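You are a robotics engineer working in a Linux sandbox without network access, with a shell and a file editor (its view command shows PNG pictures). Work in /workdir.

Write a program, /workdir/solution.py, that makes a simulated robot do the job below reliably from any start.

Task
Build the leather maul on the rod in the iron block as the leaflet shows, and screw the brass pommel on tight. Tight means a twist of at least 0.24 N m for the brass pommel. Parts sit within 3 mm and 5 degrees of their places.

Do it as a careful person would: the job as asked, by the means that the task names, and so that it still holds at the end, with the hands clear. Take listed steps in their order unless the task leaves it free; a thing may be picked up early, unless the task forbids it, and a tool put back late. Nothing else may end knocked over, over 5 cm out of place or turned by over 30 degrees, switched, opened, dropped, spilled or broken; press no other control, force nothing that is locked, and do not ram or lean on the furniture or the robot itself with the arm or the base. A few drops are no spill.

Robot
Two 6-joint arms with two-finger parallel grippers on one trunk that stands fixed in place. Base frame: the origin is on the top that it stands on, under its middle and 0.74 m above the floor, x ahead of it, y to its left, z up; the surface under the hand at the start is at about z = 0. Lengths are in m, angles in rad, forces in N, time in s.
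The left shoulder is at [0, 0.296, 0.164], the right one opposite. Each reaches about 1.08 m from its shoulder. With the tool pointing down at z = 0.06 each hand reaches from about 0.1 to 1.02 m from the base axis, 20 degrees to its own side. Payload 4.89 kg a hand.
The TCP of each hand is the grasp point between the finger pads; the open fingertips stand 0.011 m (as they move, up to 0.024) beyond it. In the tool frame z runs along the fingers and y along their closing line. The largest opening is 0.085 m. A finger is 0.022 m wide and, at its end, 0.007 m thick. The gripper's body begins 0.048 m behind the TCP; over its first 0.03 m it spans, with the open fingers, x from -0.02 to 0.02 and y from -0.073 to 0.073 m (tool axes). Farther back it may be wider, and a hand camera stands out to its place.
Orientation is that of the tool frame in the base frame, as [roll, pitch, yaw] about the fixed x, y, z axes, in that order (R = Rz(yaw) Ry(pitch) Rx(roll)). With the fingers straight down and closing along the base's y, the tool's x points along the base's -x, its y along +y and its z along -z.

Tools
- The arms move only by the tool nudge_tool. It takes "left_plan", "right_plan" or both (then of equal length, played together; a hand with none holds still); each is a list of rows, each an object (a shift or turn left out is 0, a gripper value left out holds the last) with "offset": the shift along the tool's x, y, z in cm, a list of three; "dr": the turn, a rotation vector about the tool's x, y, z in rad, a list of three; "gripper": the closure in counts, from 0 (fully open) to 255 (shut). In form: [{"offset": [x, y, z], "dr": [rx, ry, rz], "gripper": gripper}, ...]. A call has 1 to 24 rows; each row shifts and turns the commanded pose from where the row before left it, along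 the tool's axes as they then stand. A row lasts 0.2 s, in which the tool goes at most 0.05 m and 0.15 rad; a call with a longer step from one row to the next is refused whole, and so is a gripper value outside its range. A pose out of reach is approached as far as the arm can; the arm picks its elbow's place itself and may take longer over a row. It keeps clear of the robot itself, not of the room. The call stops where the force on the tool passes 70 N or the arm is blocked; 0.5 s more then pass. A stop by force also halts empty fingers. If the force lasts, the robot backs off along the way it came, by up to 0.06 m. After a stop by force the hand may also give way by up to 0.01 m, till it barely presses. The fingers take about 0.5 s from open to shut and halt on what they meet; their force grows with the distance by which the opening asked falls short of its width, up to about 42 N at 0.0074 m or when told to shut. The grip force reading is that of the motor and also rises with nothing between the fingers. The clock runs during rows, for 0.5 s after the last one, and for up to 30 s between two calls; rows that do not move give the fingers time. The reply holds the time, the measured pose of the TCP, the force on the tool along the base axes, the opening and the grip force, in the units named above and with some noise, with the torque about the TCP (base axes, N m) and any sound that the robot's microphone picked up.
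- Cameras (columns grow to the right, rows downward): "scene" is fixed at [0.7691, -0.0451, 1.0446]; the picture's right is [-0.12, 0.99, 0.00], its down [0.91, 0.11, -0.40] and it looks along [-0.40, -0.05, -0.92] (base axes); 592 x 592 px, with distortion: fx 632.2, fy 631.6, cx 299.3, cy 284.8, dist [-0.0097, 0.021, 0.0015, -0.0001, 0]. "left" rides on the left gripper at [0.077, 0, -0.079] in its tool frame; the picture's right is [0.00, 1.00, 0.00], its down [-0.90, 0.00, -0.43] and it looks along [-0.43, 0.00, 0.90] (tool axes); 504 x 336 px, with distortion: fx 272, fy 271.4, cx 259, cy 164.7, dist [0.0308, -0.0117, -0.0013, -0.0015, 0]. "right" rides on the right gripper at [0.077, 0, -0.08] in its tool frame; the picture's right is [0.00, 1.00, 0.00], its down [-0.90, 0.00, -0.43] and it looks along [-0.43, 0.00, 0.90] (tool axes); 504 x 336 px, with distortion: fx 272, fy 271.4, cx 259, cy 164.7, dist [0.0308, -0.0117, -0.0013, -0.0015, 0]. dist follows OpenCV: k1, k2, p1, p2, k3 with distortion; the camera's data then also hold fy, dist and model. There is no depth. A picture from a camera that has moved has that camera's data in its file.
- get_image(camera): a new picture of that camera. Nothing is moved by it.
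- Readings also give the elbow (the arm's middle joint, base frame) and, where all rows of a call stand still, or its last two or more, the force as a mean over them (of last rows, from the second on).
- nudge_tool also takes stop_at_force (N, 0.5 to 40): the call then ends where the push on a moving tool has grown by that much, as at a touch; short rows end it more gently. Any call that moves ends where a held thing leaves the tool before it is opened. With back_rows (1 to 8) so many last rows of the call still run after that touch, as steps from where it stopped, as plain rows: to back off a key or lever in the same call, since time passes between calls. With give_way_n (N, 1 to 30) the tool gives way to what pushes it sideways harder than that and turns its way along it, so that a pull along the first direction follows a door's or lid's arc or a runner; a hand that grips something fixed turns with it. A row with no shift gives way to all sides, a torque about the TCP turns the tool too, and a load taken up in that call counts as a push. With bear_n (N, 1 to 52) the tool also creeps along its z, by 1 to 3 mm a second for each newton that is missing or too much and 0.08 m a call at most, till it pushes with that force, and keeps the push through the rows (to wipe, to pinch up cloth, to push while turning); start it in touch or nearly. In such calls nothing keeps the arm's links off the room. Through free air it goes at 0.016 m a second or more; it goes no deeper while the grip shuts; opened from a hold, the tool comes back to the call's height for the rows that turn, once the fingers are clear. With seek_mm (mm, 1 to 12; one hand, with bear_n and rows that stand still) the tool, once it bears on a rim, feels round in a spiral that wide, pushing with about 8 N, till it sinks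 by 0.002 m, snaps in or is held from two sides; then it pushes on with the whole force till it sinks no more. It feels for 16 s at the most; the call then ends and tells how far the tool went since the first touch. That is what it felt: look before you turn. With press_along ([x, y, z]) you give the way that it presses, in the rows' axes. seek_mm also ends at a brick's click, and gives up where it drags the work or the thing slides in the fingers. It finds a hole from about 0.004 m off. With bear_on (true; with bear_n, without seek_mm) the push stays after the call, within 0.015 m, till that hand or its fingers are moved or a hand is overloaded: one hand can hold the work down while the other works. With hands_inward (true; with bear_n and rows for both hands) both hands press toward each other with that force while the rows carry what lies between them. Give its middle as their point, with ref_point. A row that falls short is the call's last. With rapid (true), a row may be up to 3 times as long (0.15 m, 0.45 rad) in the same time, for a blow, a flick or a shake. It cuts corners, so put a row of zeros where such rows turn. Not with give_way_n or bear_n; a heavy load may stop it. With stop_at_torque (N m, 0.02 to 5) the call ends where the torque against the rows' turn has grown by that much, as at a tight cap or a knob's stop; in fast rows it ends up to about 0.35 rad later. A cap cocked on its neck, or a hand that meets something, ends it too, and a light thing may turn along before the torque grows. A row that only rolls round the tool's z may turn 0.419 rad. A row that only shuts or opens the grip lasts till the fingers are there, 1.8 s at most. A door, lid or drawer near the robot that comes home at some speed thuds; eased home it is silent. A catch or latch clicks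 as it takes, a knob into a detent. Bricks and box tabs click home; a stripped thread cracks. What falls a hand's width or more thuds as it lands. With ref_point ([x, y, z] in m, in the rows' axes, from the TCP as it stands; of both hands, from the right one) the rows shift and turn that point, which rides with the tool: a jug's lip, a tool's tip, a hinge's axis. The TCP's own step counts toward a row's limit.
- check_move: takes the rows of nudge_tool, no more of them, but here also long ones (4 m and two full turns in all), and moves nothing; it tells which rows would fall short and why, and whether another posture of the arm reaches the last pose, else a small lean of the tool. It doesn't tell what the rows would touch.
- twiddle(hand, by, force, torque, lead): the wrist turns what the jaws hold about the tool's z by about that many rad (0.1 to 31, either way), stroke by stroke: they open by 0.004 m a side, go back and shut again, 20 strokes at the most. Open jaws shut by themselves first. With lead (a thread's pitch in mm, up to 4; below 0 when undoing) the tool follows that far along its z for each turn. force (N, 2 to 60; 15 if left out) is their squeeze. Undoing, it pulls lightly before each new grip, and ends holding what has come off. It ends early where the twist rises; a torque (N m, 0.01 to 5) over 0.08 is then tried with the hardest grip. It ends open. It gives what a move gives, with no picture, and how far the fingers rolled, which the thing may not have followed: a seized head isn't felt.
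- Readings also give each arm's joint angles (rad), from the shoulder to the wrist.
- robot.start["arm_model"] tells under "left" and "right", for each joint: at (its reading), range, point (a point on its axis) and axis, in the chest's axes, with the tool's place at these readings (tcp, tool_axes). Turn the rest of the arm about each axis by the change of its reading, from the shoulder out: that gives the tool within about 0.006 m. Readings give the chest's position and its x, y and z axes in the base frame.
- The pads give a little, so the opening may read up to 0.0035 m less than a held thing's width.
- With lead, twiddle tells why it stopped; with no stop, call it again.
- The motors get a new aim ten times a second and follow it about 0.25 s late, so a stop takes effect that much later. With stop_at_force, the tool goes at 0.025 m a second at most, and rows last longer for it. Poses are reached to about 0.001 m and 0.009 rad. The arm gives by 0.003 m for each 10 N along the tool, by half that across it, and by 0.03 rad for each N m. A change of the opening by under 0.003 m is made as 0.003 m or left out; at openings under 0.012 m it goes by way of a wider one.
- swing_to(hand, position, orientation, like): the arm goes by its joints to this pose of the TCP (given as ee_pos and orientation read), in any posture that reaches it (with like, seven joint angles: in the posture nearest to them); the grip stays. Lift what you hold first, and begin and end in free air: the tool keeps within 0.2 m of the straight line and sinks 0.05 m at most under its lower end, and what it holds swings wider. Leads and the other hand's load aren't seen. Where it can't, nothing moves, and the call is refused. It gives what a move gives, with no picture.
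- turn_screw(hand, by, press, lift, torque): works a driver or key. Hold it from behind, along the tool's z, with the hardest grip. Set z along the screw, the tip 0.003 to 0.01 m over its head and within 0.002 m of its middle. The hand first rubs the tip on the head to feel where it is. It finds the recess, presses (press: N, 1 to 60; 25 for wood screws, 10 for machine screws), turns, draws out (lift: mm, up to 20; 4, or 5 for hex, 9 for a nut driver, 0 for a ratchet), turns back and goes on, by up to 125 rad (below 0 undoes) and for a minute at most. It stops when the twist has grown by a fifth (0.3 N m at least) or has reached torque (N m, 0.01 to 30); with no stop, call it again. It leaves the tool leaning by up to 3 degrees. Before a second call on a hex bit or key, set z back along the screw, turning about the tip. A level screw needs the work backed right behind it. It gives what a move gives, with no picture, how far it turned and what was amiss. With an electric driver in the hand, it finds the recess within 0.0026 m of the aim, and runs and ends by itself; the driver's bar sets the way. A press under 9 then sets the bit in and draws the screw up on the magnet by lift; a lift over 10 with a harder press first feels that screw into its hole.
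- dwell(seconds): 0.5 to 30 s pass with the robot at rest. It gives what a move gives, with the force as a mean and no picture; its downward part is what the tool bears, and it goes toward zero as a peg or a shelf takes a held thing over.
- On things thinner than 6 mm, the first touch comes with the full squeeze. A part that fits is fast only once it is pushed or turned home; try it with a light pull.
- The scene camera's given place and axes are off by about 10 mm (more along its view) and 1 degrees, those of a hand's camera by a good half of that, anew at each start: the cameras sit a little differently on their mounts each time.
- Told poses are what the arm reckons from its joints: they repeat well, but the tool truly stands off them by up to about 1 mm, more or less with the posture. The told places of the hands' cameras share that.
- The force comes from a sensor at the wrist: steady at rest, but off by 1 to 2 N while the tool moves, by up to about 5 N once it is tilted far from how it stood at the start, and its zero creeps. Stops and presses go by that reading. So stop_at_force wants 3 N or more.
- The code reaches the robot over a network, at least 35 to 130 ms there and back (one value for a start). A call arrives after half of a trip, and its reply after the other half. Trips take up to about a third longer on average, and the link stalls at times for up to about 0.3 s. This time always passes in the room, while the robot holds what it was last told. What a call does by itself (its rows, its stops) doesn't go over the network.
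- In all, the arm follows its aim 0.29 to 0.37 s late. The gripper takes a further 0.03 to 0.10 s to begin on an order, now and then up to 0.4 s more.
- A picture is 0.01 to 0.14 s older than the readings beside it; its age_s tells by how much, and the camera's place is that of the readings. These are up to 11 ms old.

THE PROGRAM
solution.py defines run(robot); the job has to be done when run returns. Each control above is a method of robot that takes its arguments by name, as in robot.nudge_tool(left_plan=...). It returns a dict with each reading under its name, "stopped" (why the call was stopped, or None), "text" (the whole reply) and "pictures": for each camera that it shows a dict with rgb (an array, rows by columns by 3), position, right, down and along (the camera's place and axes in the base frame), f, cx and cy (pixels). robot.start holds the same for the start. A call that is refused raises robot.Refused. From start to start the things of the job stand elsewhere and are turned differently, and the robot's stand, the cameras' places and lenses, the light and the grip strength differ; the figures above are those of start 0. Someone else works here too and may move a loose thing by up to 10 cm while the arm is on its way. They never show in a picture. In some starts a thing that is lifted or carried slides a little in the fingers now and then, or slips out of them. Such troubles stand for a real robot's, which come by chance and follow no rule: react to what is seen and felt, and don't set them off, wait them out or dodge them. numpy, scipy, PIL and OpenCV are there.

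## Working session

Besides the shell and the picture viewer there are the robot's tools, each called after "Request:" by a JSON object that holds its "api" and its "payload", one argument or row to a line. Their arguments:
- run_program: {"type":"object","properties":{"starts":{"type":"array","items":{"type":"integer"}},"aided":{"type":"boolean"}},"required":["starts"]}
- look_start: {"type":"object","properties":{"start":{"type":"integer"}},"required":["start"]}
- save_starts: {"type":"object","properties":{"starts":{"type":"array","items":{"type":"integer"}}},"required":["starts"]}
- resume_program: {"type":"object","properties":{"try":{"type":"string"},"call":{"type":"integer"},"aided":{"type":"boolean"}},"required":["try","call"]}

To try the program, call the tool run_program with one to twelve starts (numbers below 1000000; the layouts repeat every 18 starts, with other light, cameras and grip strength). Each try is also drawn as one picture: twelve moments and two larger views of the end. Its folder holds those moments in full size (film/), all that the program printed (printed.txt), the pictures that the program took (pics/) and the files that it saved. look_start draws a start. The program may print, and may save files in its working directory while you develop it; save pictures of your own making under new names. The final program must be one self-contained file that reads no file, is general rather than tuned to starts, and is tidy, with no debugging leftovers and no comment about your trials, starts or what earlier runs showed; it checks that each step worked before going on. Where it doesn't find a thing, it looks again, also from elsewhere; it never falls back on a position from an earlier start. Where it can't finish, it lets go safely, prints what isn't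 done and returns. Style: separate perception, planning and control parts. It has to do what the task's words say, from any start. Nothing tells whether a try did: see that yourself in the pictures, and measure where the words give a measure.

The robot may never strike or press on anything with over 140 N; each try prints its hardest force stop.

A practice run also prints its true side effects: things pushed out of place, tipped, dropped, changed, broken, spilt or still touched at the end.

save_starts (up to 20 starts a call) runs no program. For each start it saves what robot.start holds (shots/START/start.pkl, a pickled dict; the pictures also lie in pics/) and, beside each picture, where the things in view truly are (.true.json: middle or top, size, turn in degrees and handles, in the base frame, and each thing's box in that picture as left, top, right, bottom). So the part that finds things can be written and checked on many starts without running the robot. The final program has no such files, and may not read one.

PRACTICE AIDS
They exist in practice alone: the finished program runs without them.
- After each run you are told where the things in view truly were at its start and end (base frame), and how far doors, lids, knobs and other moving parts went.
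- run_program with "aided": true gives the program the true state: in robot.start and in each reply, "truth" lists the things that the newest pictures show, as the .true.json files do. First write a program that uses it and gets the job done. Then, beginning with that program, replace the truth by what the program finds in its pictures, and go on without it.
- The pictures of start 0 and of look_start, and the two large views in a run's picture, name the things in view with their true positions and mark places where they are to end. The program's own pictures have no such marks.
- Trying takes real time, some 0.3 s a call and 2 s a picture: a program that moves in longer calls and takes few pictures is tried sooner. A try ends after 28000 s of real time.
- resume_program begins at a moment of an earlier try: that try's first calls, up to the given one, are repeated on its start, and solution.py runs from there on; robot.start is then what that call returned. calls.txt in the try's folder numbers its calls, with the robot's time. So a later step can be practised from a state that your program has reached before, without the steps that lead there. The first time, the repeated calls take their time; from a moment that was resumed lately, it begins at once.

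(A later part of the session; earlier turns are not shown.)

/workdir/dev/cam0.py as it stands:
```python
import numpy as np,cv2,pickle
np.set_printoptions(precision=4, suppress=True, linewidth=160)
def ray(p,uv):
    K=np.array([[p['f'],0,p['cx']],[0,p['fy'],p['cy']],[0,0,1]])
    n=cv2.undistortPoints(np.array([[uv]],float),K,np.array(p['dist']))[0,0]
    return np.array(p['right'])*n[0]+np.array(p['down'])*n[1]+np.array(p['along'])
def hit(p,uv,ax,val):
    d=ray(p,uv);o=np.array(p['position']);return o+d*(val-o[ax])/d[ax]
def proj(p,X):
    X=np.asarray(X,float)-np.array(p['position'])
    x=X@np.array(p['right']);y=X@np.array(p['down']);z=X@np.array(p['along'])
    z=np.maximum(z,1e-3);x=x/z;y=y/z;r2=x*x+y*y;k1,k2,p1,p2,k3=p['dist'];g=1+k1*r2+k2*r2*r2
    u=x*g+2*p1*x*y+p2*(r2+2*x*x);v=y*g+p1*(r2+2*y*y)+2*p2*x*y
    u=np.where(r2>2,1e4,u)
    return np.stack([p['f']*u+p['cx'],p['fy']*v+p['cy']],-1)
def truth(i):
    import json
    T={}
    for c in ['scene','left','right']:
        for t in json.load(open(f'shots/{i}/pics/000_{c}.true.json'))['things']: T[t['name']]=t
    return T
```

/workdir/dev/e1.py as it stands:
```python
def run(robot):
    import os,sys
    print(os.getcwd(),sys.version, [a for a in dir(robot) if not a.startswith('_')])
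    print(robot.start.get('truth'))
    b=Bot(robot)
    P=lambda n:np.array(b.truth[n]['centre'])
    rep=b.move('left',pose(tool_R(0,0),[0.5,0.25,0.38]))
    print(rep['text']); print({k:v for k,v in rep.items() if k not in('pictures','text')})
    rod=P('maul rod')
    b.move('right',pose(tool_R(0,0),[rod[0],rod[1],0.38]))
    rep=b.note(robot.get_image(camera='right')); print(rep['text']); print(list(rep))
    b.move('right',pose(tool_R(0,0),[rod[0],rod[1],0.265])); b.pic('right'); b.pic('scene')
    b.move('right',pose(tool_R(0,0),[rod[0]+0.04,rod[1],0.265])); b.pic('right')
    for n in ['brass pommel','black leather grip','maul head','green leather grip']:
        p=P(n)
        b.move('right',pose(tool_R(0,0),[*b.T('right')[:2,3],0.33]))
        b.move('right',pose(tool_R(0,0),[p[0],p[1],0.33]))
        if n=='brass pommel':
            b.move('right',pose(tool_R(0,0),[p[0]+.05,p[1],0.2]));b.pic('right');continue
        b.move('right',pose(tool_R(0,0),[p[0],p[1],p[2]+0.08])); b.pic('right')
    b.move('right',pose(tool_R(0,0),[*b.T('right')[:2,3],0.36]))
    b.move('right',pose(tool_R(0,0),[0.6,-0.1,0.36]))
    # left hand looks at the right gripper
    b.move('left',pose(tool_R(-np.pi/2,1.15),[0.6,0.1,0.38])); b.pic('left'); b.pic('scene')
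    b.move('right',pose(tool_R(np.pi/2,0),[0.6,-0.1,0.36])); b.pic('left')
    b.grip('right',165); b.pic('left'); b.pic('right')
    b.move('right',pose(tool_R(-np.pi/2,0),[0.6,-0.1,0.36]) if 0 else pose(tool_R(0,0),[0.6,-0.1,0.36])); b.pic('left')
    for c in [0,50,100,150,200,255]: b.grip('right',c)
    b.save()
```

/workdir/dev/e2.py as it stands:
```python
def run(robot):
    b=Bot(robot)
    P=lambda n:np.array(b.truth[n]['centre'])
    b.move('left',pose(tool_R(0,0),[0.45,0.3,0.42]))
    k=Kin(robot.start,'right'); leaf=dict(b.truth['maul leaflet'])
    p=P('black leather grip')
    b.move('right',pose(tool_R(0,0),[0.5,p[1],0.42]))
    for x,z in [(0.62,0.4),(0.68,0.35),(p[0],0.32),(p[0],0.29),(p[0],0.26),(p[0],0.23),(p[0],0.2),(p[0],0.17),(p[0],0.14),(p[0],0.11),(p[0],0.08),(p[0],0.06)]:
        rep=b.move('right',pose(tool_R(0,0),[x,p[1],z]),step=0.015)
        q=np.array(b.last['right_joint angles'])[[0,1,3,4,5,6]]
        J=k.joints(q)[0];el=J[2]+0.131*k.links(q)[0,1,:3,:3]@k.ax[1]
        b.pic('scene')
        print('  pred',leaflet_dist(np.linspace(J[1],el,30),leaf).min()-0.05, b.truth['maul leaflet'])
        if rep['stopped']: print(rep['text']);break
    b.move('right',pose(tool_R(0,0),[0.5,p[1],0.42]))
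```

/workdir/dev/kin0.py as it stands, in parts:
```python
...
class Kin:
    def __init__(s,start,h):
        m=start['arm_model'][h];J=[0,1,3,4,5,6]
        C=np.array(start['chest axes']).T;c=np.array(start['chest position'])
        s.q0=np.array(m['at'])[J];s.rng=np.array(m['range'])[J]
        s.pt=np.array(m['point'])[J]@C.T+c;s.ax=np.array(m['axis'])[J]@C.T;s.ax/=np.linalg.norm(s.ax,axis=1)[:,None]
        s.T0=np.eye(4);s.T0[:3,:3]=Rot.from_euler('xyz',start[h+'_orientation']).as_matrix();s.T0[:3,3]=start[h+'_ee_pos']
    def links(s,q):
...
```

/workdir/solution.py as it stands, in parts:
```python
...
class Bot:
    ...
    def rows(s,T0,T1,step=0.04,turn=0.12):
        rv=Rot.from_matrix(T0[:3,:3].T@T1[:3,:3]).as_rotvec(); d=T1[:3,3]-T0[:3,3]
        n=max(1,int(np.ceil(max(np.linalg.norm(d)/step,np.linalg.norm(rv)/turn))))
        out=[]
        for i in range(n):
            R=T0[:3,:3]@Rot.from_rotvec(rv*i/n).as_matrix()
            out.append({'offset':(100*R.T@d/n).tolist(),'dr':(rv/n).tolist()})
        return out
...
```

View /workdir/tmp/a.png

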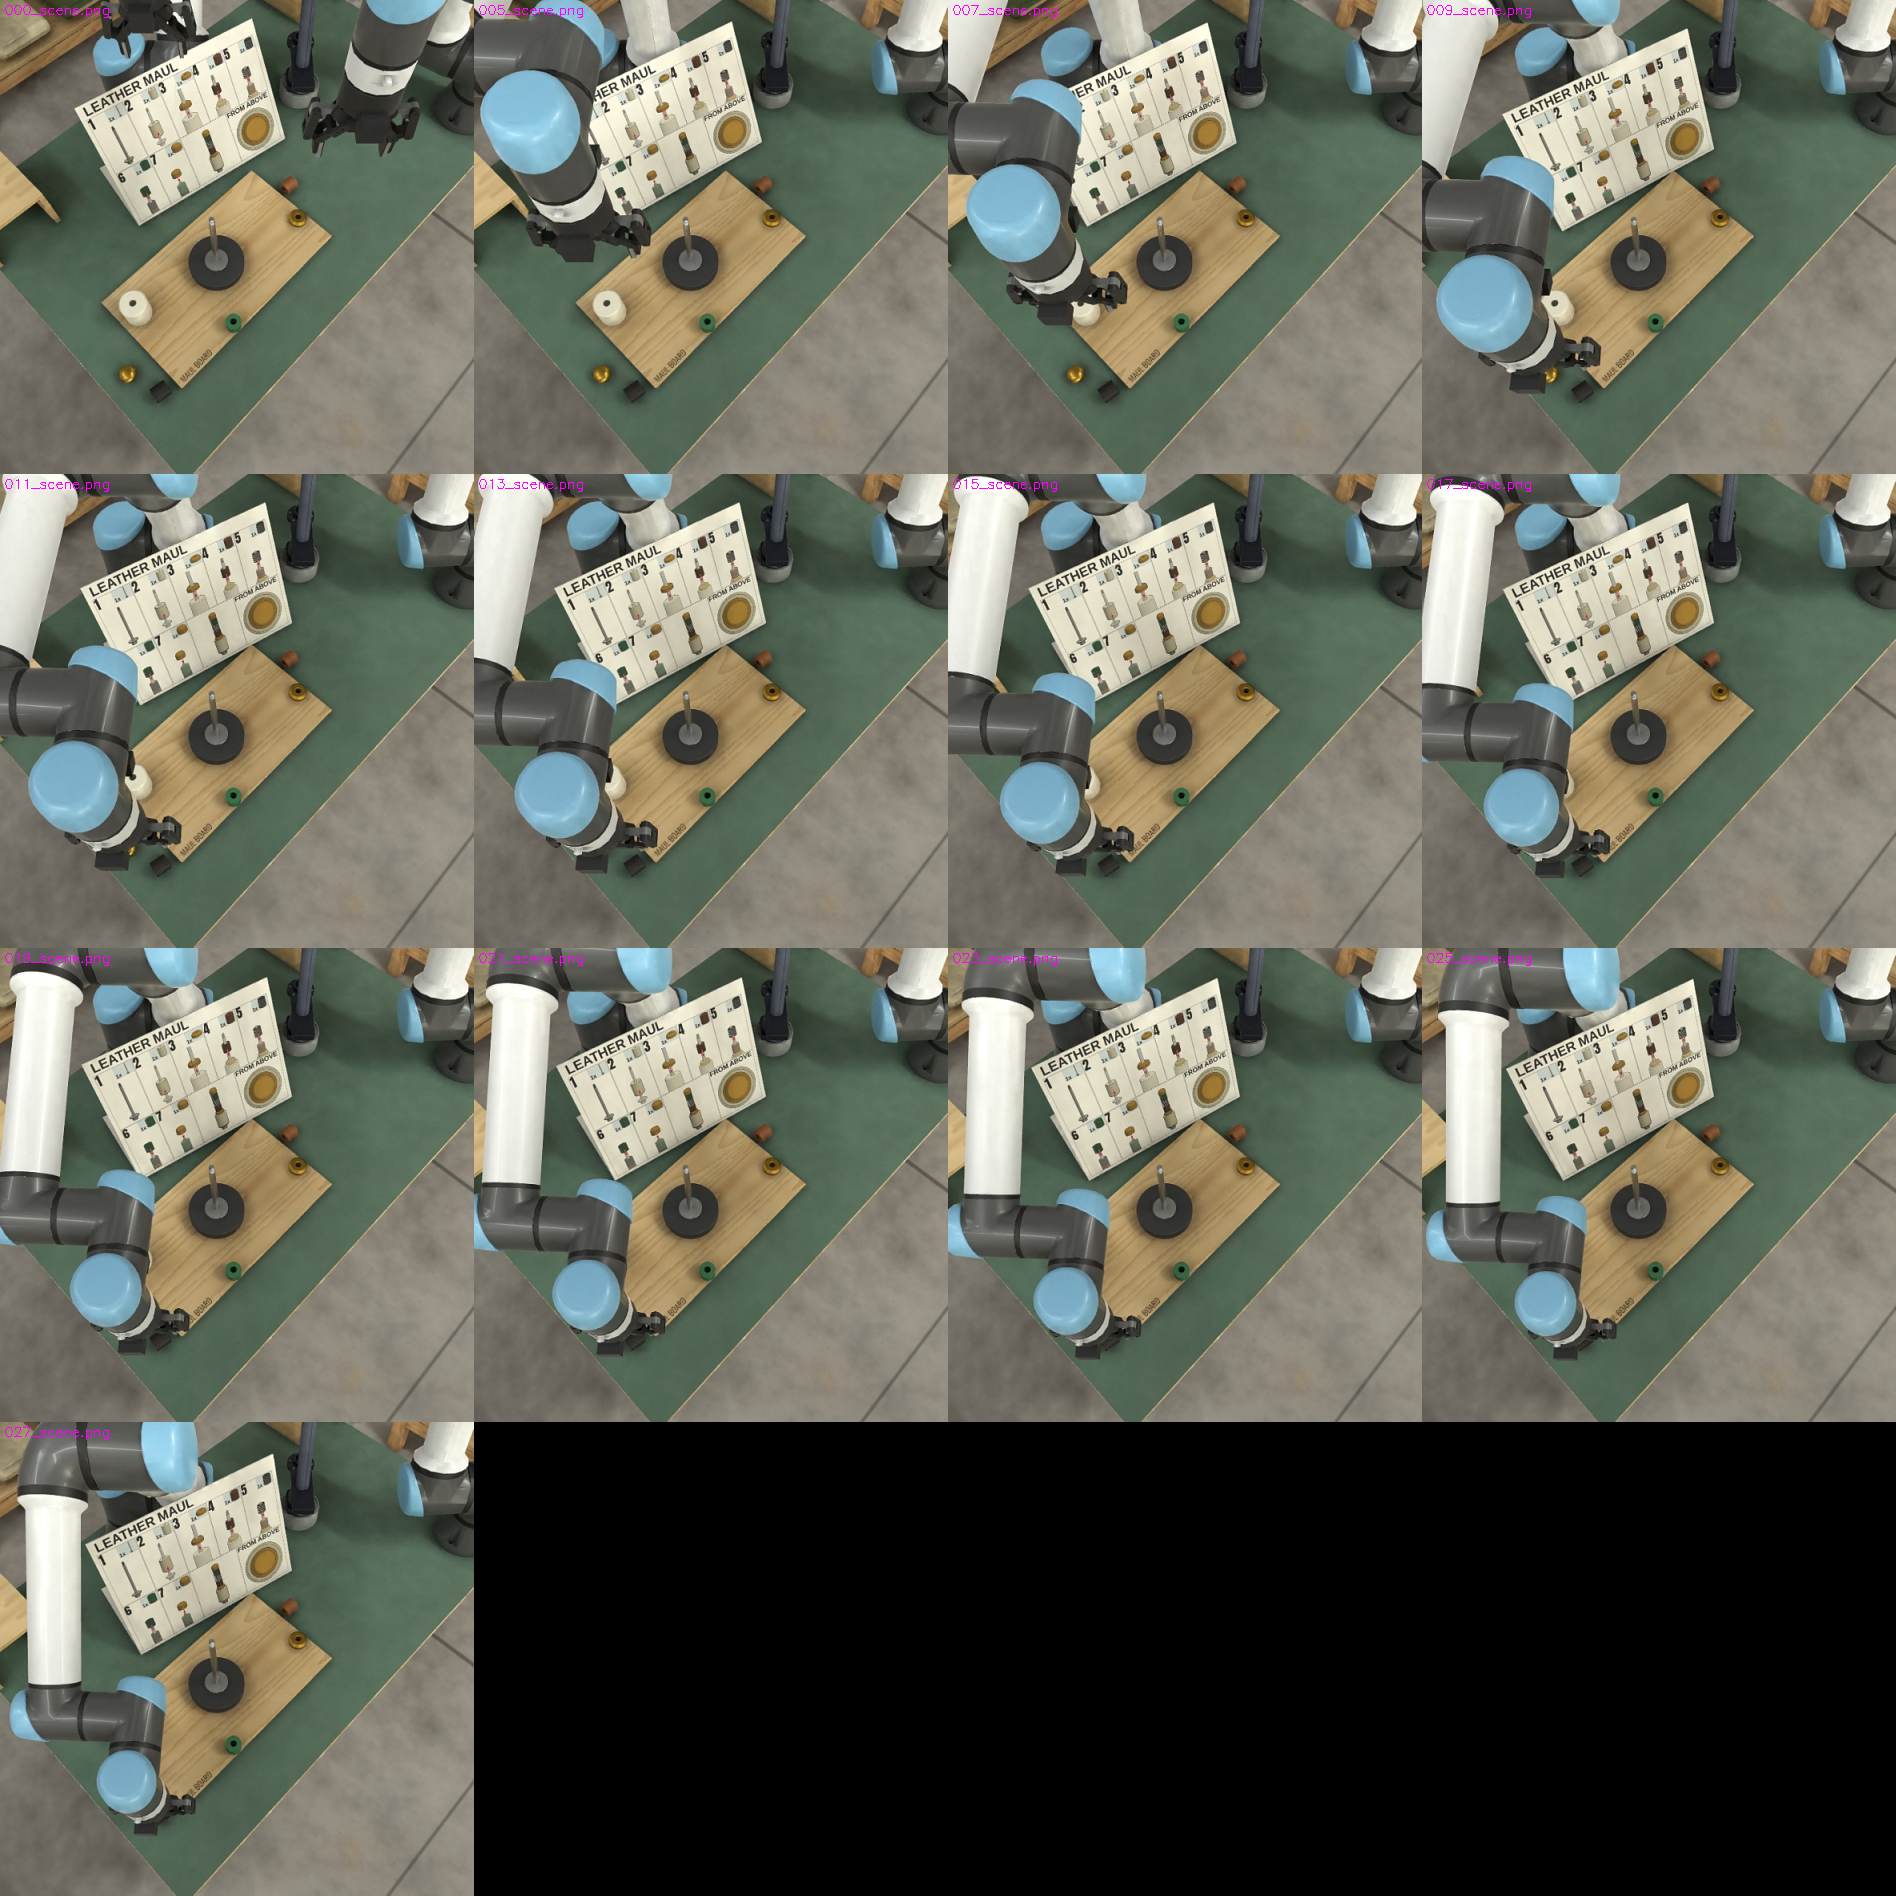

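```bash
cd /workdir; mkdir -p src; cat > src/a_base.py <<'EOF'
"""Build the leather maul: thread head, collar and grips on the rod, then screw the pommel on.

The file has four parts: shapes and geometry, perception, planning, control.
Lengths are in metres and angles in radians, in the base frame unless said otherwise.
"""
from dataclasses import dataclass, field, replace

import cv2
import numpy as np
from scipy.ndimage import map_coordinates
from scipy.spatial.transform import Rotation

# ======================================================================================
# Shapes and geometry
# ======================================================================================

UP = np.array([0.0, 0.0, 1.0])


@dataclass(frozen=True)
class Shape:
    """A turned part. Its profile lists (radius, height over its middle), from the foot up."""
    name: str
    profile: tuple
    reversible: bool = False

    @property
    def radius(self):
        return max(r for r, _ in self.profile)

    @property
    def height(self):
        return self.profile[-1][1] - self.profile[0][1]


GRIP_PROFILE = ((0.015, -0.016), (0.015, 0.016))
HEAD = Shape("maul head", ((0.0255, -0.035), (0.0275, -0.033), (0.0275, 0.033), (0.0255, 0.035)), True)
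COLLAR = Shape("brass collar", ((0.021, -0.007), (0.021, 0.001), (0.016, 0.007)))
BROWN = Shape("brown grip", GRIP_PROFILE, True)
BLACK = Shape("black grip", GRIP_PROFILE, True)
GREEN = Shape("green grip", GRIP_PROFILE, True)
POMMEL = Shape("brass pommel", ((0.017, -0.0125), (0.017, 0.002), (0.0135, 0.009), (0.004, 0.0125)))
LEAFLET_ORDER = (HEAD, COLLAR, BROWN, BLACK, GREEN, POMMEL)

BOARD_HALF = np.array([0.23, 0.125])
BOARD_TOP = 0.009
BLOCK_RADIUS, BLOCK_TOP = 0.06, 0.037
FLANGE_RADIUS, FLANGE_TOP = 0.025, 0.041
ROD_RADIUS, ROD_TOP = 0.006, 0.232
LEAFLET_HALF_WIDTH, LEAFLET_LEAN, LEAFLET_TOP = 0.21, 0.141, 0.265


@dataclass
class Body:
    """A part at a place: its middle, and the direction from its foot to its top."""
    shape: Shape
    centre: np.ndarray
    axis: np.ndarray

    def moved(self, transform):
        return Body(self.shape, apply(transform, self.centre), transform[:3, :3] @ self.axis)

    def reversed(self):
        return Body(self.shape, self.centre, -self.axis)

    def at(self, height):
        return self.centre + height * self.axis


def unit(v):
    return v / np.maximum(np.linalg.norm(v, axis=-1, keepdims=True), 1e-12)


def heading(angle):
    """The level unit vector at this angle from the x axis."""
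    return np.stack([np.cos(angle), np.sin(angle), np.zeros_like(angle)], -1)


def across(axis):
    """Two unit vectors square to the axis and to each other."""
    helper = np.where(np.abs(axis[..., :1]) < 0.8, [1.0, 0.0, 0.0], [0.0, 1.0, 0.0])
    second = unit(np.cross(axis, helper))
    return np.cross(second, axis), second


def angle_between(a, b):
    return np.arccos(np.clip(np.sum(a * b, -1), -1.0, 1.0))


def wrap(angle):
    return (angle + np.pi) % (2 * np.pi) - np.pi


def rotation(vector):
    return Rotation.from_rotvec(vector).as_matrix()


def pose(axes, position):
    """One 4 x 4 transform, or a stack of them."""
    out = np.zeros(np.broadcast_shapes(np.shape(axes)[:-2], np.shape(position)[:-1]) + (4, 4))
    out[..., :3, :3], out[..., :3, 3], out[..., 3, 3] = axes, position, 1.0
    return out


def apply(transform, points):
    return points @ transform[:3, :3].T + transform[:3, 3]


def shifted(transform, offset):
    return pose(transform[..., :3, :3], transform[..., :3, 3] + offset)


def straight(start, end, step=0.03, turn=0.12):
    """Poses along the straight way from start to end, without the start."""
    spin = Rotation.from_matrix(start[:3, :3].T @ end[:3, :3]).as_rotvec()
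    shift = end[:3, 3] - start[:3, 3]
    count = max(1, int(np.ceil(max(np.linalg.norm(shift) / step, np.linalg.norm(spin) / turn))))
    share = np.arange(1, count + 1)[:, None] / count
    return pose(start[:3, :3] @ rotation(share * spin), start[:3, 3] + share * shift)


def tool_axes(azimuth, lean):
    """Tool axes with the fingers down, then leaned towards the azimuth, which lowers the camera."""
    azimuth, lean = np.broadcast_arrays(np.asarray(azimuth, float), np.asarray(lean, float))
    ahead, sin, cos = heading(azimuth), np.sin(lean)[..., None], np.cos(lean)[..., None]
    x, z = -cos * ahead - sin * UP, sin * ahead - cos * UP
    return np.stack([x, np.cross(z, x), z], -1)
EOF
cat > dev/study.py <<'EOF'
import sys;sys.path.insert(0,'dev')
exec(open('src/a_base.py').read())
from cam0 import truth
import pickle
UPPER,FORE,SIDE,WRIST,TOOL=0.425,0.392,0.134,0.1,0.242
LIM=np.array([[-2.96706, 2.96706], [-1.65806, 1.95477], [0.03491, 2.86234], [-1.15192, 4.76475], [-2.96706, 2.96706], [-3.05433, 3.05433]])
class Arm:
    def __init__(s,h):
        s.m=np.array([1,1. if h=='right' else -1,1]);s.base=np.array([.06,-.42,.164])
    def ik(s,T,flip=1):
        x=T[...,:3,0]*s.m;z=T[...,:3,2]*s.m;W=T[...,:3,3]*s.m-TOOL*z-s.base
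        d=np.hypot(W[...,0],W[...,1]);phi=np.arctan2(W[...,1],W[...,0])-np.arcsin(np.minimum(1,SIDE/d))
        f=heading(phi);n=np.cross(UP,f);k=flip*unit(np.cross(z,n))
        P=W-WRIST*k;r=(P*f).sum(-1);h=P[...,2]
        c=(r*r+h*h-UPPER**2-FORE**2)/(2*UPPER*FORE);q2=np.arccos(np.clip(c,-1,1))
        q1=np.arctan2(r,h)-np.arctan2(FORE*np.sin(q2),UPPER+FORE*np.cos(q2))
        b=np.arctan2(k[...,2],(k*f).sum(-1));q3=wrap(b+q1+q2-1.8)+1.8
        q4=flip*np.arccos(np.clip((z*n).sum(-1),-1,1))
        q5=np.arctan2((np.cross(-k,x)*z).sum(-1),(-k*x).sum(-1))
        q=np.stack([phi,q1,q2,q3,q4,q5],-1)
        ok=(c<0.97)&(q>LIM[:,0]+.05).all(-1)&(q<LIM[:,1]-.05).all(-1)&(np.abs(np.sin(q4))>.25)
        return q,ok
    def chain(s,q):
        f=heading(q[...,0]);n=np.cross(UP,f)
        dirn=lambda a:np.sin(a)[...,None]*f+np.cos(a)[...,None]*UP
        el=s.base+UPPER*dirn(q[...,1]);w1=el+FORE*dirn(q[...,1]+q[...,2])
        k=dirn(np.pi/2-q[...,3]+q[...,1]+q[...,2]);w2=w1+SIDE*n;w3=w2+WRIST*k
        z=np.cos(q[...,4:5])*n+np.sin(q[...,4:5])*np.cross(n,k)
        x=-np.cos(q[...,5:6])*k+np.sin(q[...,5:6])*np.cross(z,-k)
        caps=[(s.base+.04*n,s.base+.158*n,.06,4),(s.base+.138*n,el+.138*n,.048,18),(el+.02*n,el+.147*n,.055,4),(el+.007*n,w1+.007*n,.04,14),(w1-.013*n,w2,.04,6),(w2-.015*k,w3,.04,5),(w3-.02*z,w3+.115*z,.04,6)]
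        P=np.concatenate([np.linspace(a,b,c,axis=-2) for a,b,r,c in caps],-2)*s.m;R=np.concatenate([[r]*c for a,b,r,c in caps])
        x=x*s.m;z=z*s.m
        return P,R,pose(np.stack([x,np.cross(z,x),z],-1),(w3*s.m+TOOL*z))
def tip(w): return 0.024-0.057+np.sqrt(.057**2-(w/2-.0055)**2)
def grid(xs,ys,zs): return np.array([(x,y,z) for x in xs for y in ys for z in zs])
def hand(w):
    t=tip(w);h=w/2
    pads=grid([-.011,0,.011],[-h-.007,-h,h,h+.007],[t,t-.012,t-.025])
    kn=grid([0],[-h-.012,h+.012],[t-.04]); kn2=np.vstack([grid([0],[-y,y],[z]) for y,z in[(h*.5+.035,-.045),(.056,-.07),(.035,-.07)]])
    body=grid([0],[-.015,0,.015],[-.068,-.09]);cam=np.array([[.081,0,-.1],[.055,0,-.11]]);box=grid([-.043],[-.008,.008],[-.092,-.11])
    L=[(pads,0.001),(kn,.017),(kn2,.022),(body,.022),(cam,.022),(box,.014)]
    return np.vstack([p for p,r in L]),np.concatenate([[r]*len(p) for p,r in L])
def cyl(P,c,a,r,hh):
    d=P-c;h=d@a;q=np.stack([np.linalg.norm(d-h[...,None]*a,axis=-1)-r,np.abs(h)-hh],-1)
    return np.linalg.norm(np.maximum(q,0),axis=-1)+np.minimum(q.max(-1),0)
def leaf(P,t):
    a=np.radians(t['yaw']);u=np.array([np.cos(a),np.sin(a),0]);v=np.array([-u[1],u[0],0])
    o=np.array([*t['centre'][:2],0])-0.0945*v;w=0.141*v+[0,0,0.265];l=np.linalg.norm(w);w/=l
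    d=P-o;c=o+np.clip(d@u,-.21,.21)[...,None]*u+np.clip(d@w,0,l)[...,None]*w
    return np.linalg.norm(P-c,axis=-1)
if __name__=='__main__':
  s=pickle.load(open('shots/7/start.pkl','rb'))
  for h in('left','right'):
    A=Arm(h);T=pose(Rotation.from_euler('xyz',s[h+'_orientation']).as_matrix(),s[h+'_ee_pos']);q,ok=A.ik(T);print(q,s[h+'_joint angles'],np.abs(A.chain(q)[2]-T).max())
  names=['maul head','brass collar','brown leather grip','black leather grip','green leather grip','brass pommel']
  for i in range(18):
    T=truth(i)
    if 'maul leaflet' not in T: continue
    rod=np.array(T['maul rod']['centre']);out=[]
    for j,n in enumerate(names):
        sh=LEAFLET_ORDER[j];c=np.array(T[n]['centre']);res=[]
        for h in('left','right'):
          for flip in (1,-1):
            A=Arm(h);az=np.radians(np.arange(0,360,5.))
            R=tool_axes(az,np.radians(40));g=c+UP*(0.012 if j in(0,1) else 0.006)
            P=pose(R,g-R[...,2]*(tip(2*sh.radius)-.013))
            q,ok=A.ik(P,flip);S,r,_=A.chain(q);hp,hr=hand(2*sh.radius+.02)
            H=np.einsum('nab,mb->nma',P[:,:3,:3],hp)+P[:,None,:3,3]
            S=np.concatenate([S,H],1);r=np.concatenate([r,hr]);big=r>.005
            dl=(leaf(S,T['maul leaflet'])-r).min(1)
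            d=np.minimum((S[:,big,2]-0.009-r[big]).min(1)+.01,(cyl(S,rod*[1,1,0]+[0,0,.023],UP,.06,.014)-r).min(1))
            d=np.minimum(d,(cyl(S,rod,UP,.006 if j==0 else .02,.107)-r).min(1))
            for m in names[j+1:]:
                s2=LEAFLET_ORDER[names.index(m)];d=np.minimum(d,(cyl(S,np.array(T[m]['centre']),UP,s2.radius,s2.height/2)-r).min(1))
            sc=np.where(ok&(d>.004),np.minimum(d,dl),-1);b=sc.argmax()
            res.append('%4.0f'%(sc[b]*1000) if sc[b]>-1 else '   -')
        out.append(n.split()[0 if 'grip' in n else 1][:4]+''.join(res))
    print('%2d'%i,' | '.join(out))
EOF
python3 dev/study.py
```

```text
[ 0.5421 -0.0691  1.4672  1.398   1.5711  0.5427] [0.543, -0.07, 0.0, 1.468, 1.398, 1.571, 0.543] 2.220446049250313e-16
[ 0.2484 -0.5675  2.3583  2.2889  1.57    0.2502] [0.248, -0.567, 0.0, 2.36, 2.29, 1.571, 0.25] 2.220446049250313e-16
 0 head  42   9  12  14 | coll  30  30  29  25 | brow  33  33  33  33 | blac  35   - -19 -22 | gree  38  38  38  36 | pomm  35  35 -12 -17
 1 head  50   -  25  23 | coll  36  34  34  36 | brow  28  28  28  28 | blac  38  21   6  -4 | gree  38  38  38  29 | pomm  26   - -28 -34
 2 head -15   - -12 -15 | coll  27  27  27  27 | brow  38  38  38  38 | blac  38  25 -30 -30 | gree  28  28  -2 -12 | pomm  35   - -33 -34
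 3 head  46   -  18  13 | coll  25  24  25  24 | brow  38  38  38  38 | blac  38  19  -7 -13 | gree  38  38  38  38 | pomm  24   -   1 -29
 4 head  61   - -13 -17 | coll  36  36  32  30 | brow  28  28  28  28 | blac  28   - -37 -36 | gree  38  38  -3 -12 | pomm  26   - -35 -40
 5 head  40   -   4   6 | coll  34  34  34  30 | brow  29  29  29  29 | blac  29   - -28 -31 | gree  30  19   6 -13 | pomm  30  30 -14 -19
 6 head  31  31  20  29 | coll  35  32  32  31 | brow  29  29  29  29 | blac  38  38  -3 -12 | gree  38  33   0   4 | pomm  26   - -18 -21
 7 head  65  47   6  -4 | coll  34  32  28  24 | brow  38  38  38  38 | blac  28  23  -8 -22 | gree  28  28  28  26 | pomm  31  31 -21 -34
 8 head  63  13  20  14 | coll  30  30  30  29 | brow  29  29  29  29 | blac  38  38  -5 -11 | gree  38  38  38  38 | pomm  26  26  -6 -11
 9 head  27   -  28  23 | coll  36  36  36  36 | brow  29  29  29  29 | blac  29   - -25 -38 | gree  13  13  10  13 | pomm  35   -  -3  -7
10 head  47  46  17  16 | coll  36  36  36  36 | brow  29  29  29  29 | blac  29  29  -4 -19 | gree  33  33  33  29 | pomm  35  35 -11 -15
11 head  43   -   1  -9 | coll  36  27  28  25 | brow  33  33  33  33 | blac  38   - -28 -32 | gree  28  28  15   4 | pomm  30  30 -23 -31
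13 head  44   -  -5 -11 | coll  36  36  36  36 | brow  29  29  29  29 | blac  29   - -39 -39 | gree  38  38  38  33 | pomm  35  17 -13 -26
15 head  43  39   8   4 | coll  24  21  24  21 | brow  38  38  38  38 | blac  18   - -11 -28 | gree  38  38  17   6 | pomm  35  35  -5 -13
16 head  51  57  20   5 | coll  36  36  36  36 | brow  38  38  38  29 | blac  28  28 -22 -38 | gree  38  34  -3 -21 | pomm  35  35 -29 -33
17 head  50  39  13   2 | coll  24  24  23  15 | brow  33  33  33  33 | blac  26   - -34 -38 | gree  38  38  38  37 | pomm  35  35 -29 -37
```

```bash
cd /workdir; cat > src/c_plan.py <<'EOF'


# ======================================================================================
# Planning
# ======================================================================================

FINGER_HALF_WIDTH, FINGER_THICKNESS = 0.011, 0.007
FULL_OPENING = 0.085


def fingertip(opening):
    """How far the fingertips stand beyond the TCP: they swing on links of 57 mm."""
    return 0.024 - 0.057 + np.sqrt(0.057 ** 2 - (opening / 2 - 0.0055) ** 2)


def lattice(xs, ys, zs):
    return np.array([(x, y, z) for x in xs for y in ys for z in zs])


def hand_spheres(opening):
    """Middles and radii of spheres that cover the gripper and its camera, in the tool frame."""
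    tip, gap, back = fingertip(opening), opening / 2, opening / 2 + FINGER_THICKNESS
    links = np.vstack([lattice([0], [-y, y], [z]) for y, z in ((gap / 2 + 0.034, -0.045), (0.054, -0.07))])
    groups = (
        (lattice([-FINGER_HALF_WIDTH, 0, FINGER_HALF_WIDTH], [-back, -gap, gap, back], [tip, tip - 0.013]), 0.0),
        (lattice([0], [-gap - 0.009, gap + 0.009], [tip - 0.024]), 0.012),
        (lattice([0], [-gap - 0.013, gap + 0.013], [tip - 0.042]), 0.016),
        (links, 0.022),
        (lattice([0], [-0.02, 0, 0.02], [-0.069, -0.09]), 0.022),
        (np.array([[0.081, 0, -0.1], [0.055, 0, -0.11]]), 0.022),
        (lattice([-0.043], [-0.008, 0.008], [-0.093, -0.11]), 0.014),
    )
    return np.vstack([p for p, _ in groups]), np.concatenate([[r] * len(p) for p, r in groups])


def body_spheres(body):
    """Spheres that cover a part."""
    radius = min(body.shape.radius, body.shape.height / 2, 0.012)
    first, second = across(body.axis)
    turns = np.arange(8)[:, None] * np.pi / 4
    ring = (body.shape.radius - radius) * (np.cos(turns) * first + np.sin(turns) * second)
    reach = body.shape.height / 2 - radius
    points = np.vstack([body.at(h) + ring for h in (-reach, 0.0, reach)])
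    return points, np.full(len(points), radius + 0.002)


class ArmModel:
    """Closed-form model of an arm, elbow up. The left arm is the right one's mirror image."""
    UPPER_ARM, FOREARM, SIDESTEP, WRIST, TOOL = 0.425, 0.392, 0.134, 0.1, 0.242
    JOINTS = [0, 1, 3, 4, 5, 6]

    def __init__(self, start, side):
        model = start["arm_model"][side]
        self.mirror = np.array([1.0, 1.0 if side == "right" else -1.0, 1.0])
        self.shoulder = (np.array(model["point"][0]) + start["chest position"]) * self.mirror
        self.limits = np.array(model["range"])[self.JOINTS]

    def solve(self, tool):
        """Joint angles for tool poses, and whether each lies well within the arm's range."""
        x, z = tool[..., :3, 0] * self.mirror, tool[..., :3, 2] * self.mirror
        wrist = tool[..., :3, 3] * self.mirror - self.TOOL * z - self.shoulder
        distance = np.hypot(wrist[..., 0], wrist[..., 1])
        base = np.arctan2(wrist[..., 1], wrist[..., 0]) - np.arcsin(np.minimum(1, self.SIDESTEP / distance))
        ahead = heading(base)
        side = np.cross(UP, ahead)
        link = unit(np.cross(z, side))
        end = wrist - self.WRIST * link
        out, up = np.sum(end * ahead, -1), end[..., 2]
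        stretch = (out ** 2 + up ** 2 - self.UPPER_ARM ** 2 - self.FOREARM ** 2) / (2 * self.UPPER_ARM * self.FOREARM)
        elbow = np.arccos(np.clip(stretch, -1, 1))
        lift = np.arctan2(out, up) - np.arctan2(self.FOREARM * np.sin(elbow),
                                                self.UPPER_ARM + self.FOREARM * np.cos(elbow))
        middle = self.limits[3].mean()
        pitch = wrap(np.arctan2(link[..., 2], np.sum(link * ahead, -1)) + lift + elbow - middle) + middle
        swing = angle_between(z, side)
        roll = np.arctan2(np.sum(np.cross(x, link) * z, -1), -np.sum(link * x, -1))
        joints = np.stack([base, lift, elbow, pitch, swing, roll], -1)
        inside = np.all((joints > self.limits[:, 0] + 0.08) & (joints < self.limits[:, 1] - 0.08), -1)
        return joints, inside & (stretch < 0.96) & (np.sin(swing) > 0.3) & (distance > 0.17)

    def place(self, joints):
        """Tool poses for joint angles, and middles and radii of spheres that cover the links."""
        base, lift, elbow, pitch, swing, roll = (joints[..., k, None] for k in range(6))
        ahead = heading(base[..., 0])
        side = np.cross(UP, ahead)

        def leaning(angle):
            return np.sin(angle) * ahead + np.cos(angle) * UP

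        bend = self.shoulder + self.UPPER_ARM * leaning(lift)
        end = bend + self.FOREARM * leaning(lift + elbow)
        link = leaning(np.pi / 2 - pitch + lift + elbow)
        corner = end + self.SIDESTEP * side
        wrist = corner + self.WRIST * link
        z = np.cos(swing) * side + np.sin(swing) * np.cross(side, link)
        x = np.sin(roll) * np.cross(link, z) - np.cos(roll) * link
        capsules = (
            (self.shoulder + 0.09 * side, self.shoulder + 0.15 * side, 0.06, 3),
            (self.shoulder + 0.138 * side, bend + 0.138 * side, 0.048, 16),
            (bend + 0.02 * side, bend + 0.147 * side, 0.058, 4),
            (bend + 0.007 * side, end + 0.007 * side, 0.042, 13),
            (end - 0.015 * side, corner, 0.044, 5),
            (corner - 0.015 * link, wrist, 0.044, 4),
            (wrist - 0.02 * z, wrist + 0.115 * z, 0.041, 6),
        )
        points = np.concatenate([np.linspace(a, b, n, axis=-2) for a, b, _, n in capsules], -2) * self.mirror
        radii = np.concatenate([[r] * n for _, _, r, n in capsules])
        tcp, x, z = (wrist + self.TOOL * z) * self.mirror, x * self.mirror, z * self.mirror
        return pose(np.stack([x, np.cross(z, x), z], -1), tcp), points, radii
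EOF
cat > dev/e3.py <<'EOF'
np.set_printoptions(precision=4, suppress=True, linewidth=160)
class H:
    def __init__(s,robot,side):
        s.r=robot;s.side=side;s.last=robot.start;s.m=ArmModel(robot.start,side);s.log=[];s.truth={}
        s.note(robot.start)
    def note(s,rep):
        s.last={**s.last,**rep}
        for t in rep.get('truth') or []: s.truth[t['name']]=t
        return rep
    @property
    def T(s): return pose(Rotation.from_euler('xyz',s.last[s.side+'_orientation']).as_matrix(),s.last[s.side+'_ee_pos'])
    @property
    def q(s): return np.array(s.last[s.side+'_joint angles'])[s.m.JOINTS]
    def follow(s,Ts,still=0,**kw):
        Ts=list(Ts)
        while Ts:
            cur=s.T;rows=[]
            for T in Ts[:20]:
                D=np.linalg.inv(cur)@T;rows.append({'offset':(D[:3,3]*100).tolist(),'dr':Rotation.from_matrix(D[:3,:3]).as_rotvec().tolist()});cur=T
            Ts=Ts[20:]
            rep=s.note(s.r.nudge_tool(**{s.side+'_plan':rows+[{'offset':[0,0,0]}]*still},**kw))
            if rep['stopped']: break
        s.show(cur,rep);return rep
    def show(s,T,rep,tag=''):
        print(tag,'t',s.last['t'],'p',s.T[:3,3],'err',np.round((s.T[:3,3]-T[:3,3])*1000,1),np.round(Rotation.from_matrix(s.T[:3,:3]@T[:3,:3].T).as_rotvec()*1000),'F',s.last[s.side+'_wrist_force'],'M',s.last[s.side+'_torque'],'w',s.last[s.side+'_opening'],rep['stopped'] or '',{k:v for k,v in rep.items() if 'sound' in k})
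    def line(s,T,step=0.03,**kw): return s.follow(straight(s.T,T,step),**kw)
    def joints(s,q):
        q0=s.q;n=int(np.abs(q-q0).max()/0.04)+1
        T=s.m.place(np.linspace(q0,q,n+1)[1:])[0]
        while np.linalg.norm(np.diff(T[:,:3,3],axis=0),axis=1).max(initial=0)>0.04: n+=3;T=s.m.place(np.linspace(q0,q,n+1)[1:])[0]
        return s.follow(T)
    def grip(s,w):
        c=int(np.clip(round((0.085-w)/0.085*255),0,255))
        rep=s.note(s.r.nudge_tool(**{s.side+'_plan':[{'gripper':c}]}));print('grip',w,s.last[s.side+'_opening'],s.last[s.side+'_grasp_force'],s.last[s.side+'_wrist_force'],rep['stopped'],[l for l in rep['text'].split('\n') if not l.startswith(('left','right','chest','t:'))])
    def pic(s,c=None,tag=''):
        c=c or s.side
        rep=s.note(s.r.get_image(camera=c)); s.log.append((c,tag,{k:v for k,v in s.last.items() if k!='pictures'},rep['pictures'][c]))
EOF
cat > dev/e3b.py <<'EOF'
def run(robot):
    import pickle
    R=H(robot,'right');R.joints(np.array([R.q[0],-0.5,1.0,0.5,1.571,0]))
    h=H(robot,'left');h.note(R.last)
    P=lambda n:np.array(h.truth[n]['centre'])
    rod=P('maul rod');T0=h.T
    for i in range(3):
        rep=h.note(robot.nudge_tool(left_plan=[{'offset':[0,0,0]}]));h.show(T0,rep,'zero')
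    for i in range(4):
        rep=h.note(robot.nudge_tool(left_plan=[{'offset':[0,0.03,0]}]));h.show(T0,rep,'y+.3')
    for i in range(4): h.line(T0)
    th=np.radians(40);A=tool_axes(np.radians(-50),th)
    top=FLANGE_TOP
    for n,sh,az,gh in [('maul head',HEAD,-80,0.015),('brass collar',COLLAR,-80,0.012)]:
        c=P(n);w=2*sh.radius;B=tool_axes(np.radians(az),th)
        G=pose(B,c+UP*gh-B[:,2]*(fingertip(w)-0.013))
        h.grip(w+0.022)
        h.joints(h.m.solve(shifted(G,UP*(0.36-G[2,3])))[0])
        h.line(shifted(G,UP*0.08));h.pic(tag='pre')
        h.line(G,0.015);h.grip(0);h.pic(tag='held')
        inhand=Body(sh,c,UP).moved(np.linalg.inv(h.T))
        h.line(shifted(G,UP*(0.27-c[2]+sh.height/2)))
        at=lambda z,dx=0,dy=0:pose(A,np.array([rod[0]+dx,rod[1]+dy,z+sh.height/2])-A@inhand.centre)
        h.line(at(0.27));h.line(at(0.24),0.01,still=3);h.pic(tag='above');h.pic('scene')
        for z in [0.23,0.225,0.215,0.20,0.18]:
            h.line(at(z),0.004,still=3,stop_at_force=6)
        h.pic(tag='on')
        for dx,dy in [(.001,0),(.002,0),(.003,0),(0,0),(-.001,0),(-.002,0),(-.003,0),(0,0),(0,.001),(0,.002),(0,.003),(0,0),(0,-.001),(0,-.002),(0,-.003),(0,0)]:
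            print(dx,dy,end=' ');h.line(at(0.18,dx,dy),0.004,still=3)
        h.line(at(top+0.01),0.01,still=3,stop_at_force=6);h.pic('scene')
        h.line(at(top-0.008),0.002,still=3,stop_at_force=5)
        print('bottom z',inhand.moved(h.T).at(-sh.height/2))
        h.grip(w+0.02);h.pic(tag='released')
        h.line(shifted(h.T,-0.05*heading(np.radians(-50))+0.03*UP));h.pic(tag='back');h.pic('scene');print(h.truth[n],h.truth['maul rod'])
        h.line(shifted(h.T,UP*(0.36-h.T[2,3])))
        top+=sh.height
    pickle.dump(h.log,open('log.pkl','wb'))
EOF
cat src/a_base.py src/c_plan.py dev/e3.py dev/e3b.py > solution.py
```

```text
(no output)
```

Request:
{"api": "run_program", "payload": {
  "starts": [10],
  "aided": true
}}

```text
start 10: the program ran to its end; ended at 144 s after 101 calls; force stops 0; side effects: none; picture: runs/004_start10/film.png
truly, at the start (base frame, m): maul head middle [0.482, -0.296, 0.044], turned -111.0 degrees; brass collar middle [0.358, 0.011, 0.016], turned -94.0 degrees; brown leather grip middle [0.267, 0.096, 0.016], turned 61.0 degrees; black leather grip middle [0.631, -0.128, 0.016], turned -26.0 degrees; green leather grip middle [0.279, -0.129, 0.025], turned 62.0 degrees; brass pommel middle [0.625, -0.235, 0.022], turned 159.0 degrees; maul leaflet middle [0.186, -0.265, 0.133], turned 125.0 degrees; maul rod middle [0.411, -0.137, 0.125], turned 131.0 degrees; iron block middle [0.411, -0.137, 0.023], turned 131.0 degrees; maul board middle [0.418, -0.131, 0.005], turned 131.0 degrees
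truly, at the end (base frame, m): maul head middle [0.411, -0.137, 0.075], turned -77.0 degrees; brass collar middle [0.411, -0.137, 0.117], turned -64.0 degrees; brown leather grip middle [0.267, 0.096, 0.016], turned 61.0 degrees; black leather grip middle [0.631, -0.128, 0.016], turned -26.0 degrees; green leather grip middle [0.279, -0.129, 0.025], turned 62.0 degrees; brass pommel middle [0.626, -0.235, 0.022], turned 159.0 degrees; maul rod middle [0.411, -0.137, 0.125], turned 131.0 degrees; iron block middle [0.411, -0.137, 0.023], turned 131.0 degrees; maul board middle [0.418, -0.131, 0.005], turned 131.0 degrees; maul leaflet middle [0.186, -0.265, 0.133], turned 125.0 degrees
 -0.1] w 0.0403  {}
-0.002 0  t 118.5 p [ 0.4061 -0.1329  0.2055] err [ 0.7 -0.1 -0.1] [-3.  1.  1.] F [0.9, 0.3, -0.4] M [0.03, 0.1, -0.11] w 0.0403  {}
-0.003 0  t 120.0 p [ 0.404  -0.1331  0.206 ] err [-0.4 -0.3  0.4] [ 8. -5.  3.] F [1.2, 0.6, -0.5] M [-0.02, 0.05, -0.12] w 0.0403  {}
0 0  t 121.5 p [ 0.4072 -0.1328  0.2054] err [-0.2 -0.  -0.2] [-3.  1. -7.] F [0.2, 0.2, -0.7] M [0.03, 0.1, -0.12] w 0.0403  {}
0 0.001  t 122.9 p [ 0.4078 -0.1317  0.2053] err [ 0.4  0.1 -0.3] [-3.  1.  1.] F [0.1, -0.4, -0.1] M [0.02, 0.09, -0.07] w 0.0403  {}
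0 0.002  t 124.4 p [ 0.4075 -0.1312  0.2059] err [ 0.1 -0.4  0.3] [5. 5. 2.] F [0.2, -0.9, -0.6] M [0.09, 0.08, -0.05] w 0.0403  {}
0 0.003  t 125.8 p [ 0.4071 -0.1298  0.2056] err [-0.3 -0.  -0. ] [ 1. -5.  2.] F [0.8, -0.6, -0.2] M [0.08, 0.13, -0.12] w 0.0403  {}
0 0  t 127.3 p [ 0.4077 -0.132   0.2057] err [0.3 0.8 0.1] [-4.  2.  1.] F [0.1, -0.2, -0.6] M [0.03, 0.08, -0.08] w 0.0403  {}
0 -0.001  t 128.7 p [ 0.4069 -0.1337  0.2056] err [-0.5  0.1 -0. ] [-3.  3.  1.] F [0.2, 0.7, -0.3] M [0.06, 0.09, -0.07] w 0.0403  {}
0 -0.002  t 130.2 p [ 0.4075 -0.1349  0.2055] err [ 0.1 -0.1 -0.1] [ 1. -4. -6.] F [0.5, 0.8, 0.2] M [0.06, 0.14, -0.11] w 0.0403  {}
0 -0.003  t 131.7 p [ 0.4078 -0.1357  0.2058] err [0.4 0.1 0.2] [ 3. -4.  2.] F [0.5, 1.0, 0.1] M [0.07, 0.14, -0.12] w 0.0403  {}
0 0  t 133.1 p [ 0.4068 -0.1332  0.2052] err [-0.6 -0.4 -0.4] [-0.  5. -1.] F [0.1, 0.5, 0.0] M [0.05, 0.1, -0.12] w 0.0403  {}
 t 136.7 p [ 0.408  -0.1325  0.1467] err [0.6 0.3 0.1] [ 3. -1.  0.] F [-0.2, -0.3, -0.2] M [0.07, 0.14, -0.06] w 0.0403  {}
 t 139.2 p [ 0.4067 -0.133   0.1354] err [-0.7 -0.2  6.8] [ 0. -0.  0.] F [0.5, 0.3, 1.5] M [0.01, 0.12, -0.09] w 0.0403 stopped in row 9 (left hand): the force on the tool changed by as much as was asked; the commanded pose now lies on the row's line, as far along as the tool got {}
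bottom z [ 0.4103 -0.1372  0.1098]
grip 0.062 0.0621 0.1 [0.9, 0.2, 1.4] None []
 t 141.4 p [ 0.3746 -0.0946  0.1649] err [-0.1  0.1 -0.4] [-2. -1. -0.] F [0.9, -0.2, 0.7] M [0.06, 0.1, -0.1] w 0.0621  {}
{'name': 'brass collar', 'centre': [0.411, -0.137, 0.117], 'size': [0.042, 0.042, 0.014], 'yaw': -64.0, 'tilt': 0, 'foot_top_z': [0.11, 0.124]} {'name': 'maul rod', 'centre': [0.411, -0.137, 0.125], 'size': [0.05, 0.05, 0.213], 'yaw': 131.0, 'tilt': 0, 'foot_top_z': [0.019, 0.232]}
 t 143.6 p [ 0.3757 -0.0947  0.3604] err [ 1.1 -0.1  0.4] [ 1.  2. -1.] F [0.6, 0.7, 1.2] M [-0.01, 0.09, -0.1] w 0.0621  {}
```

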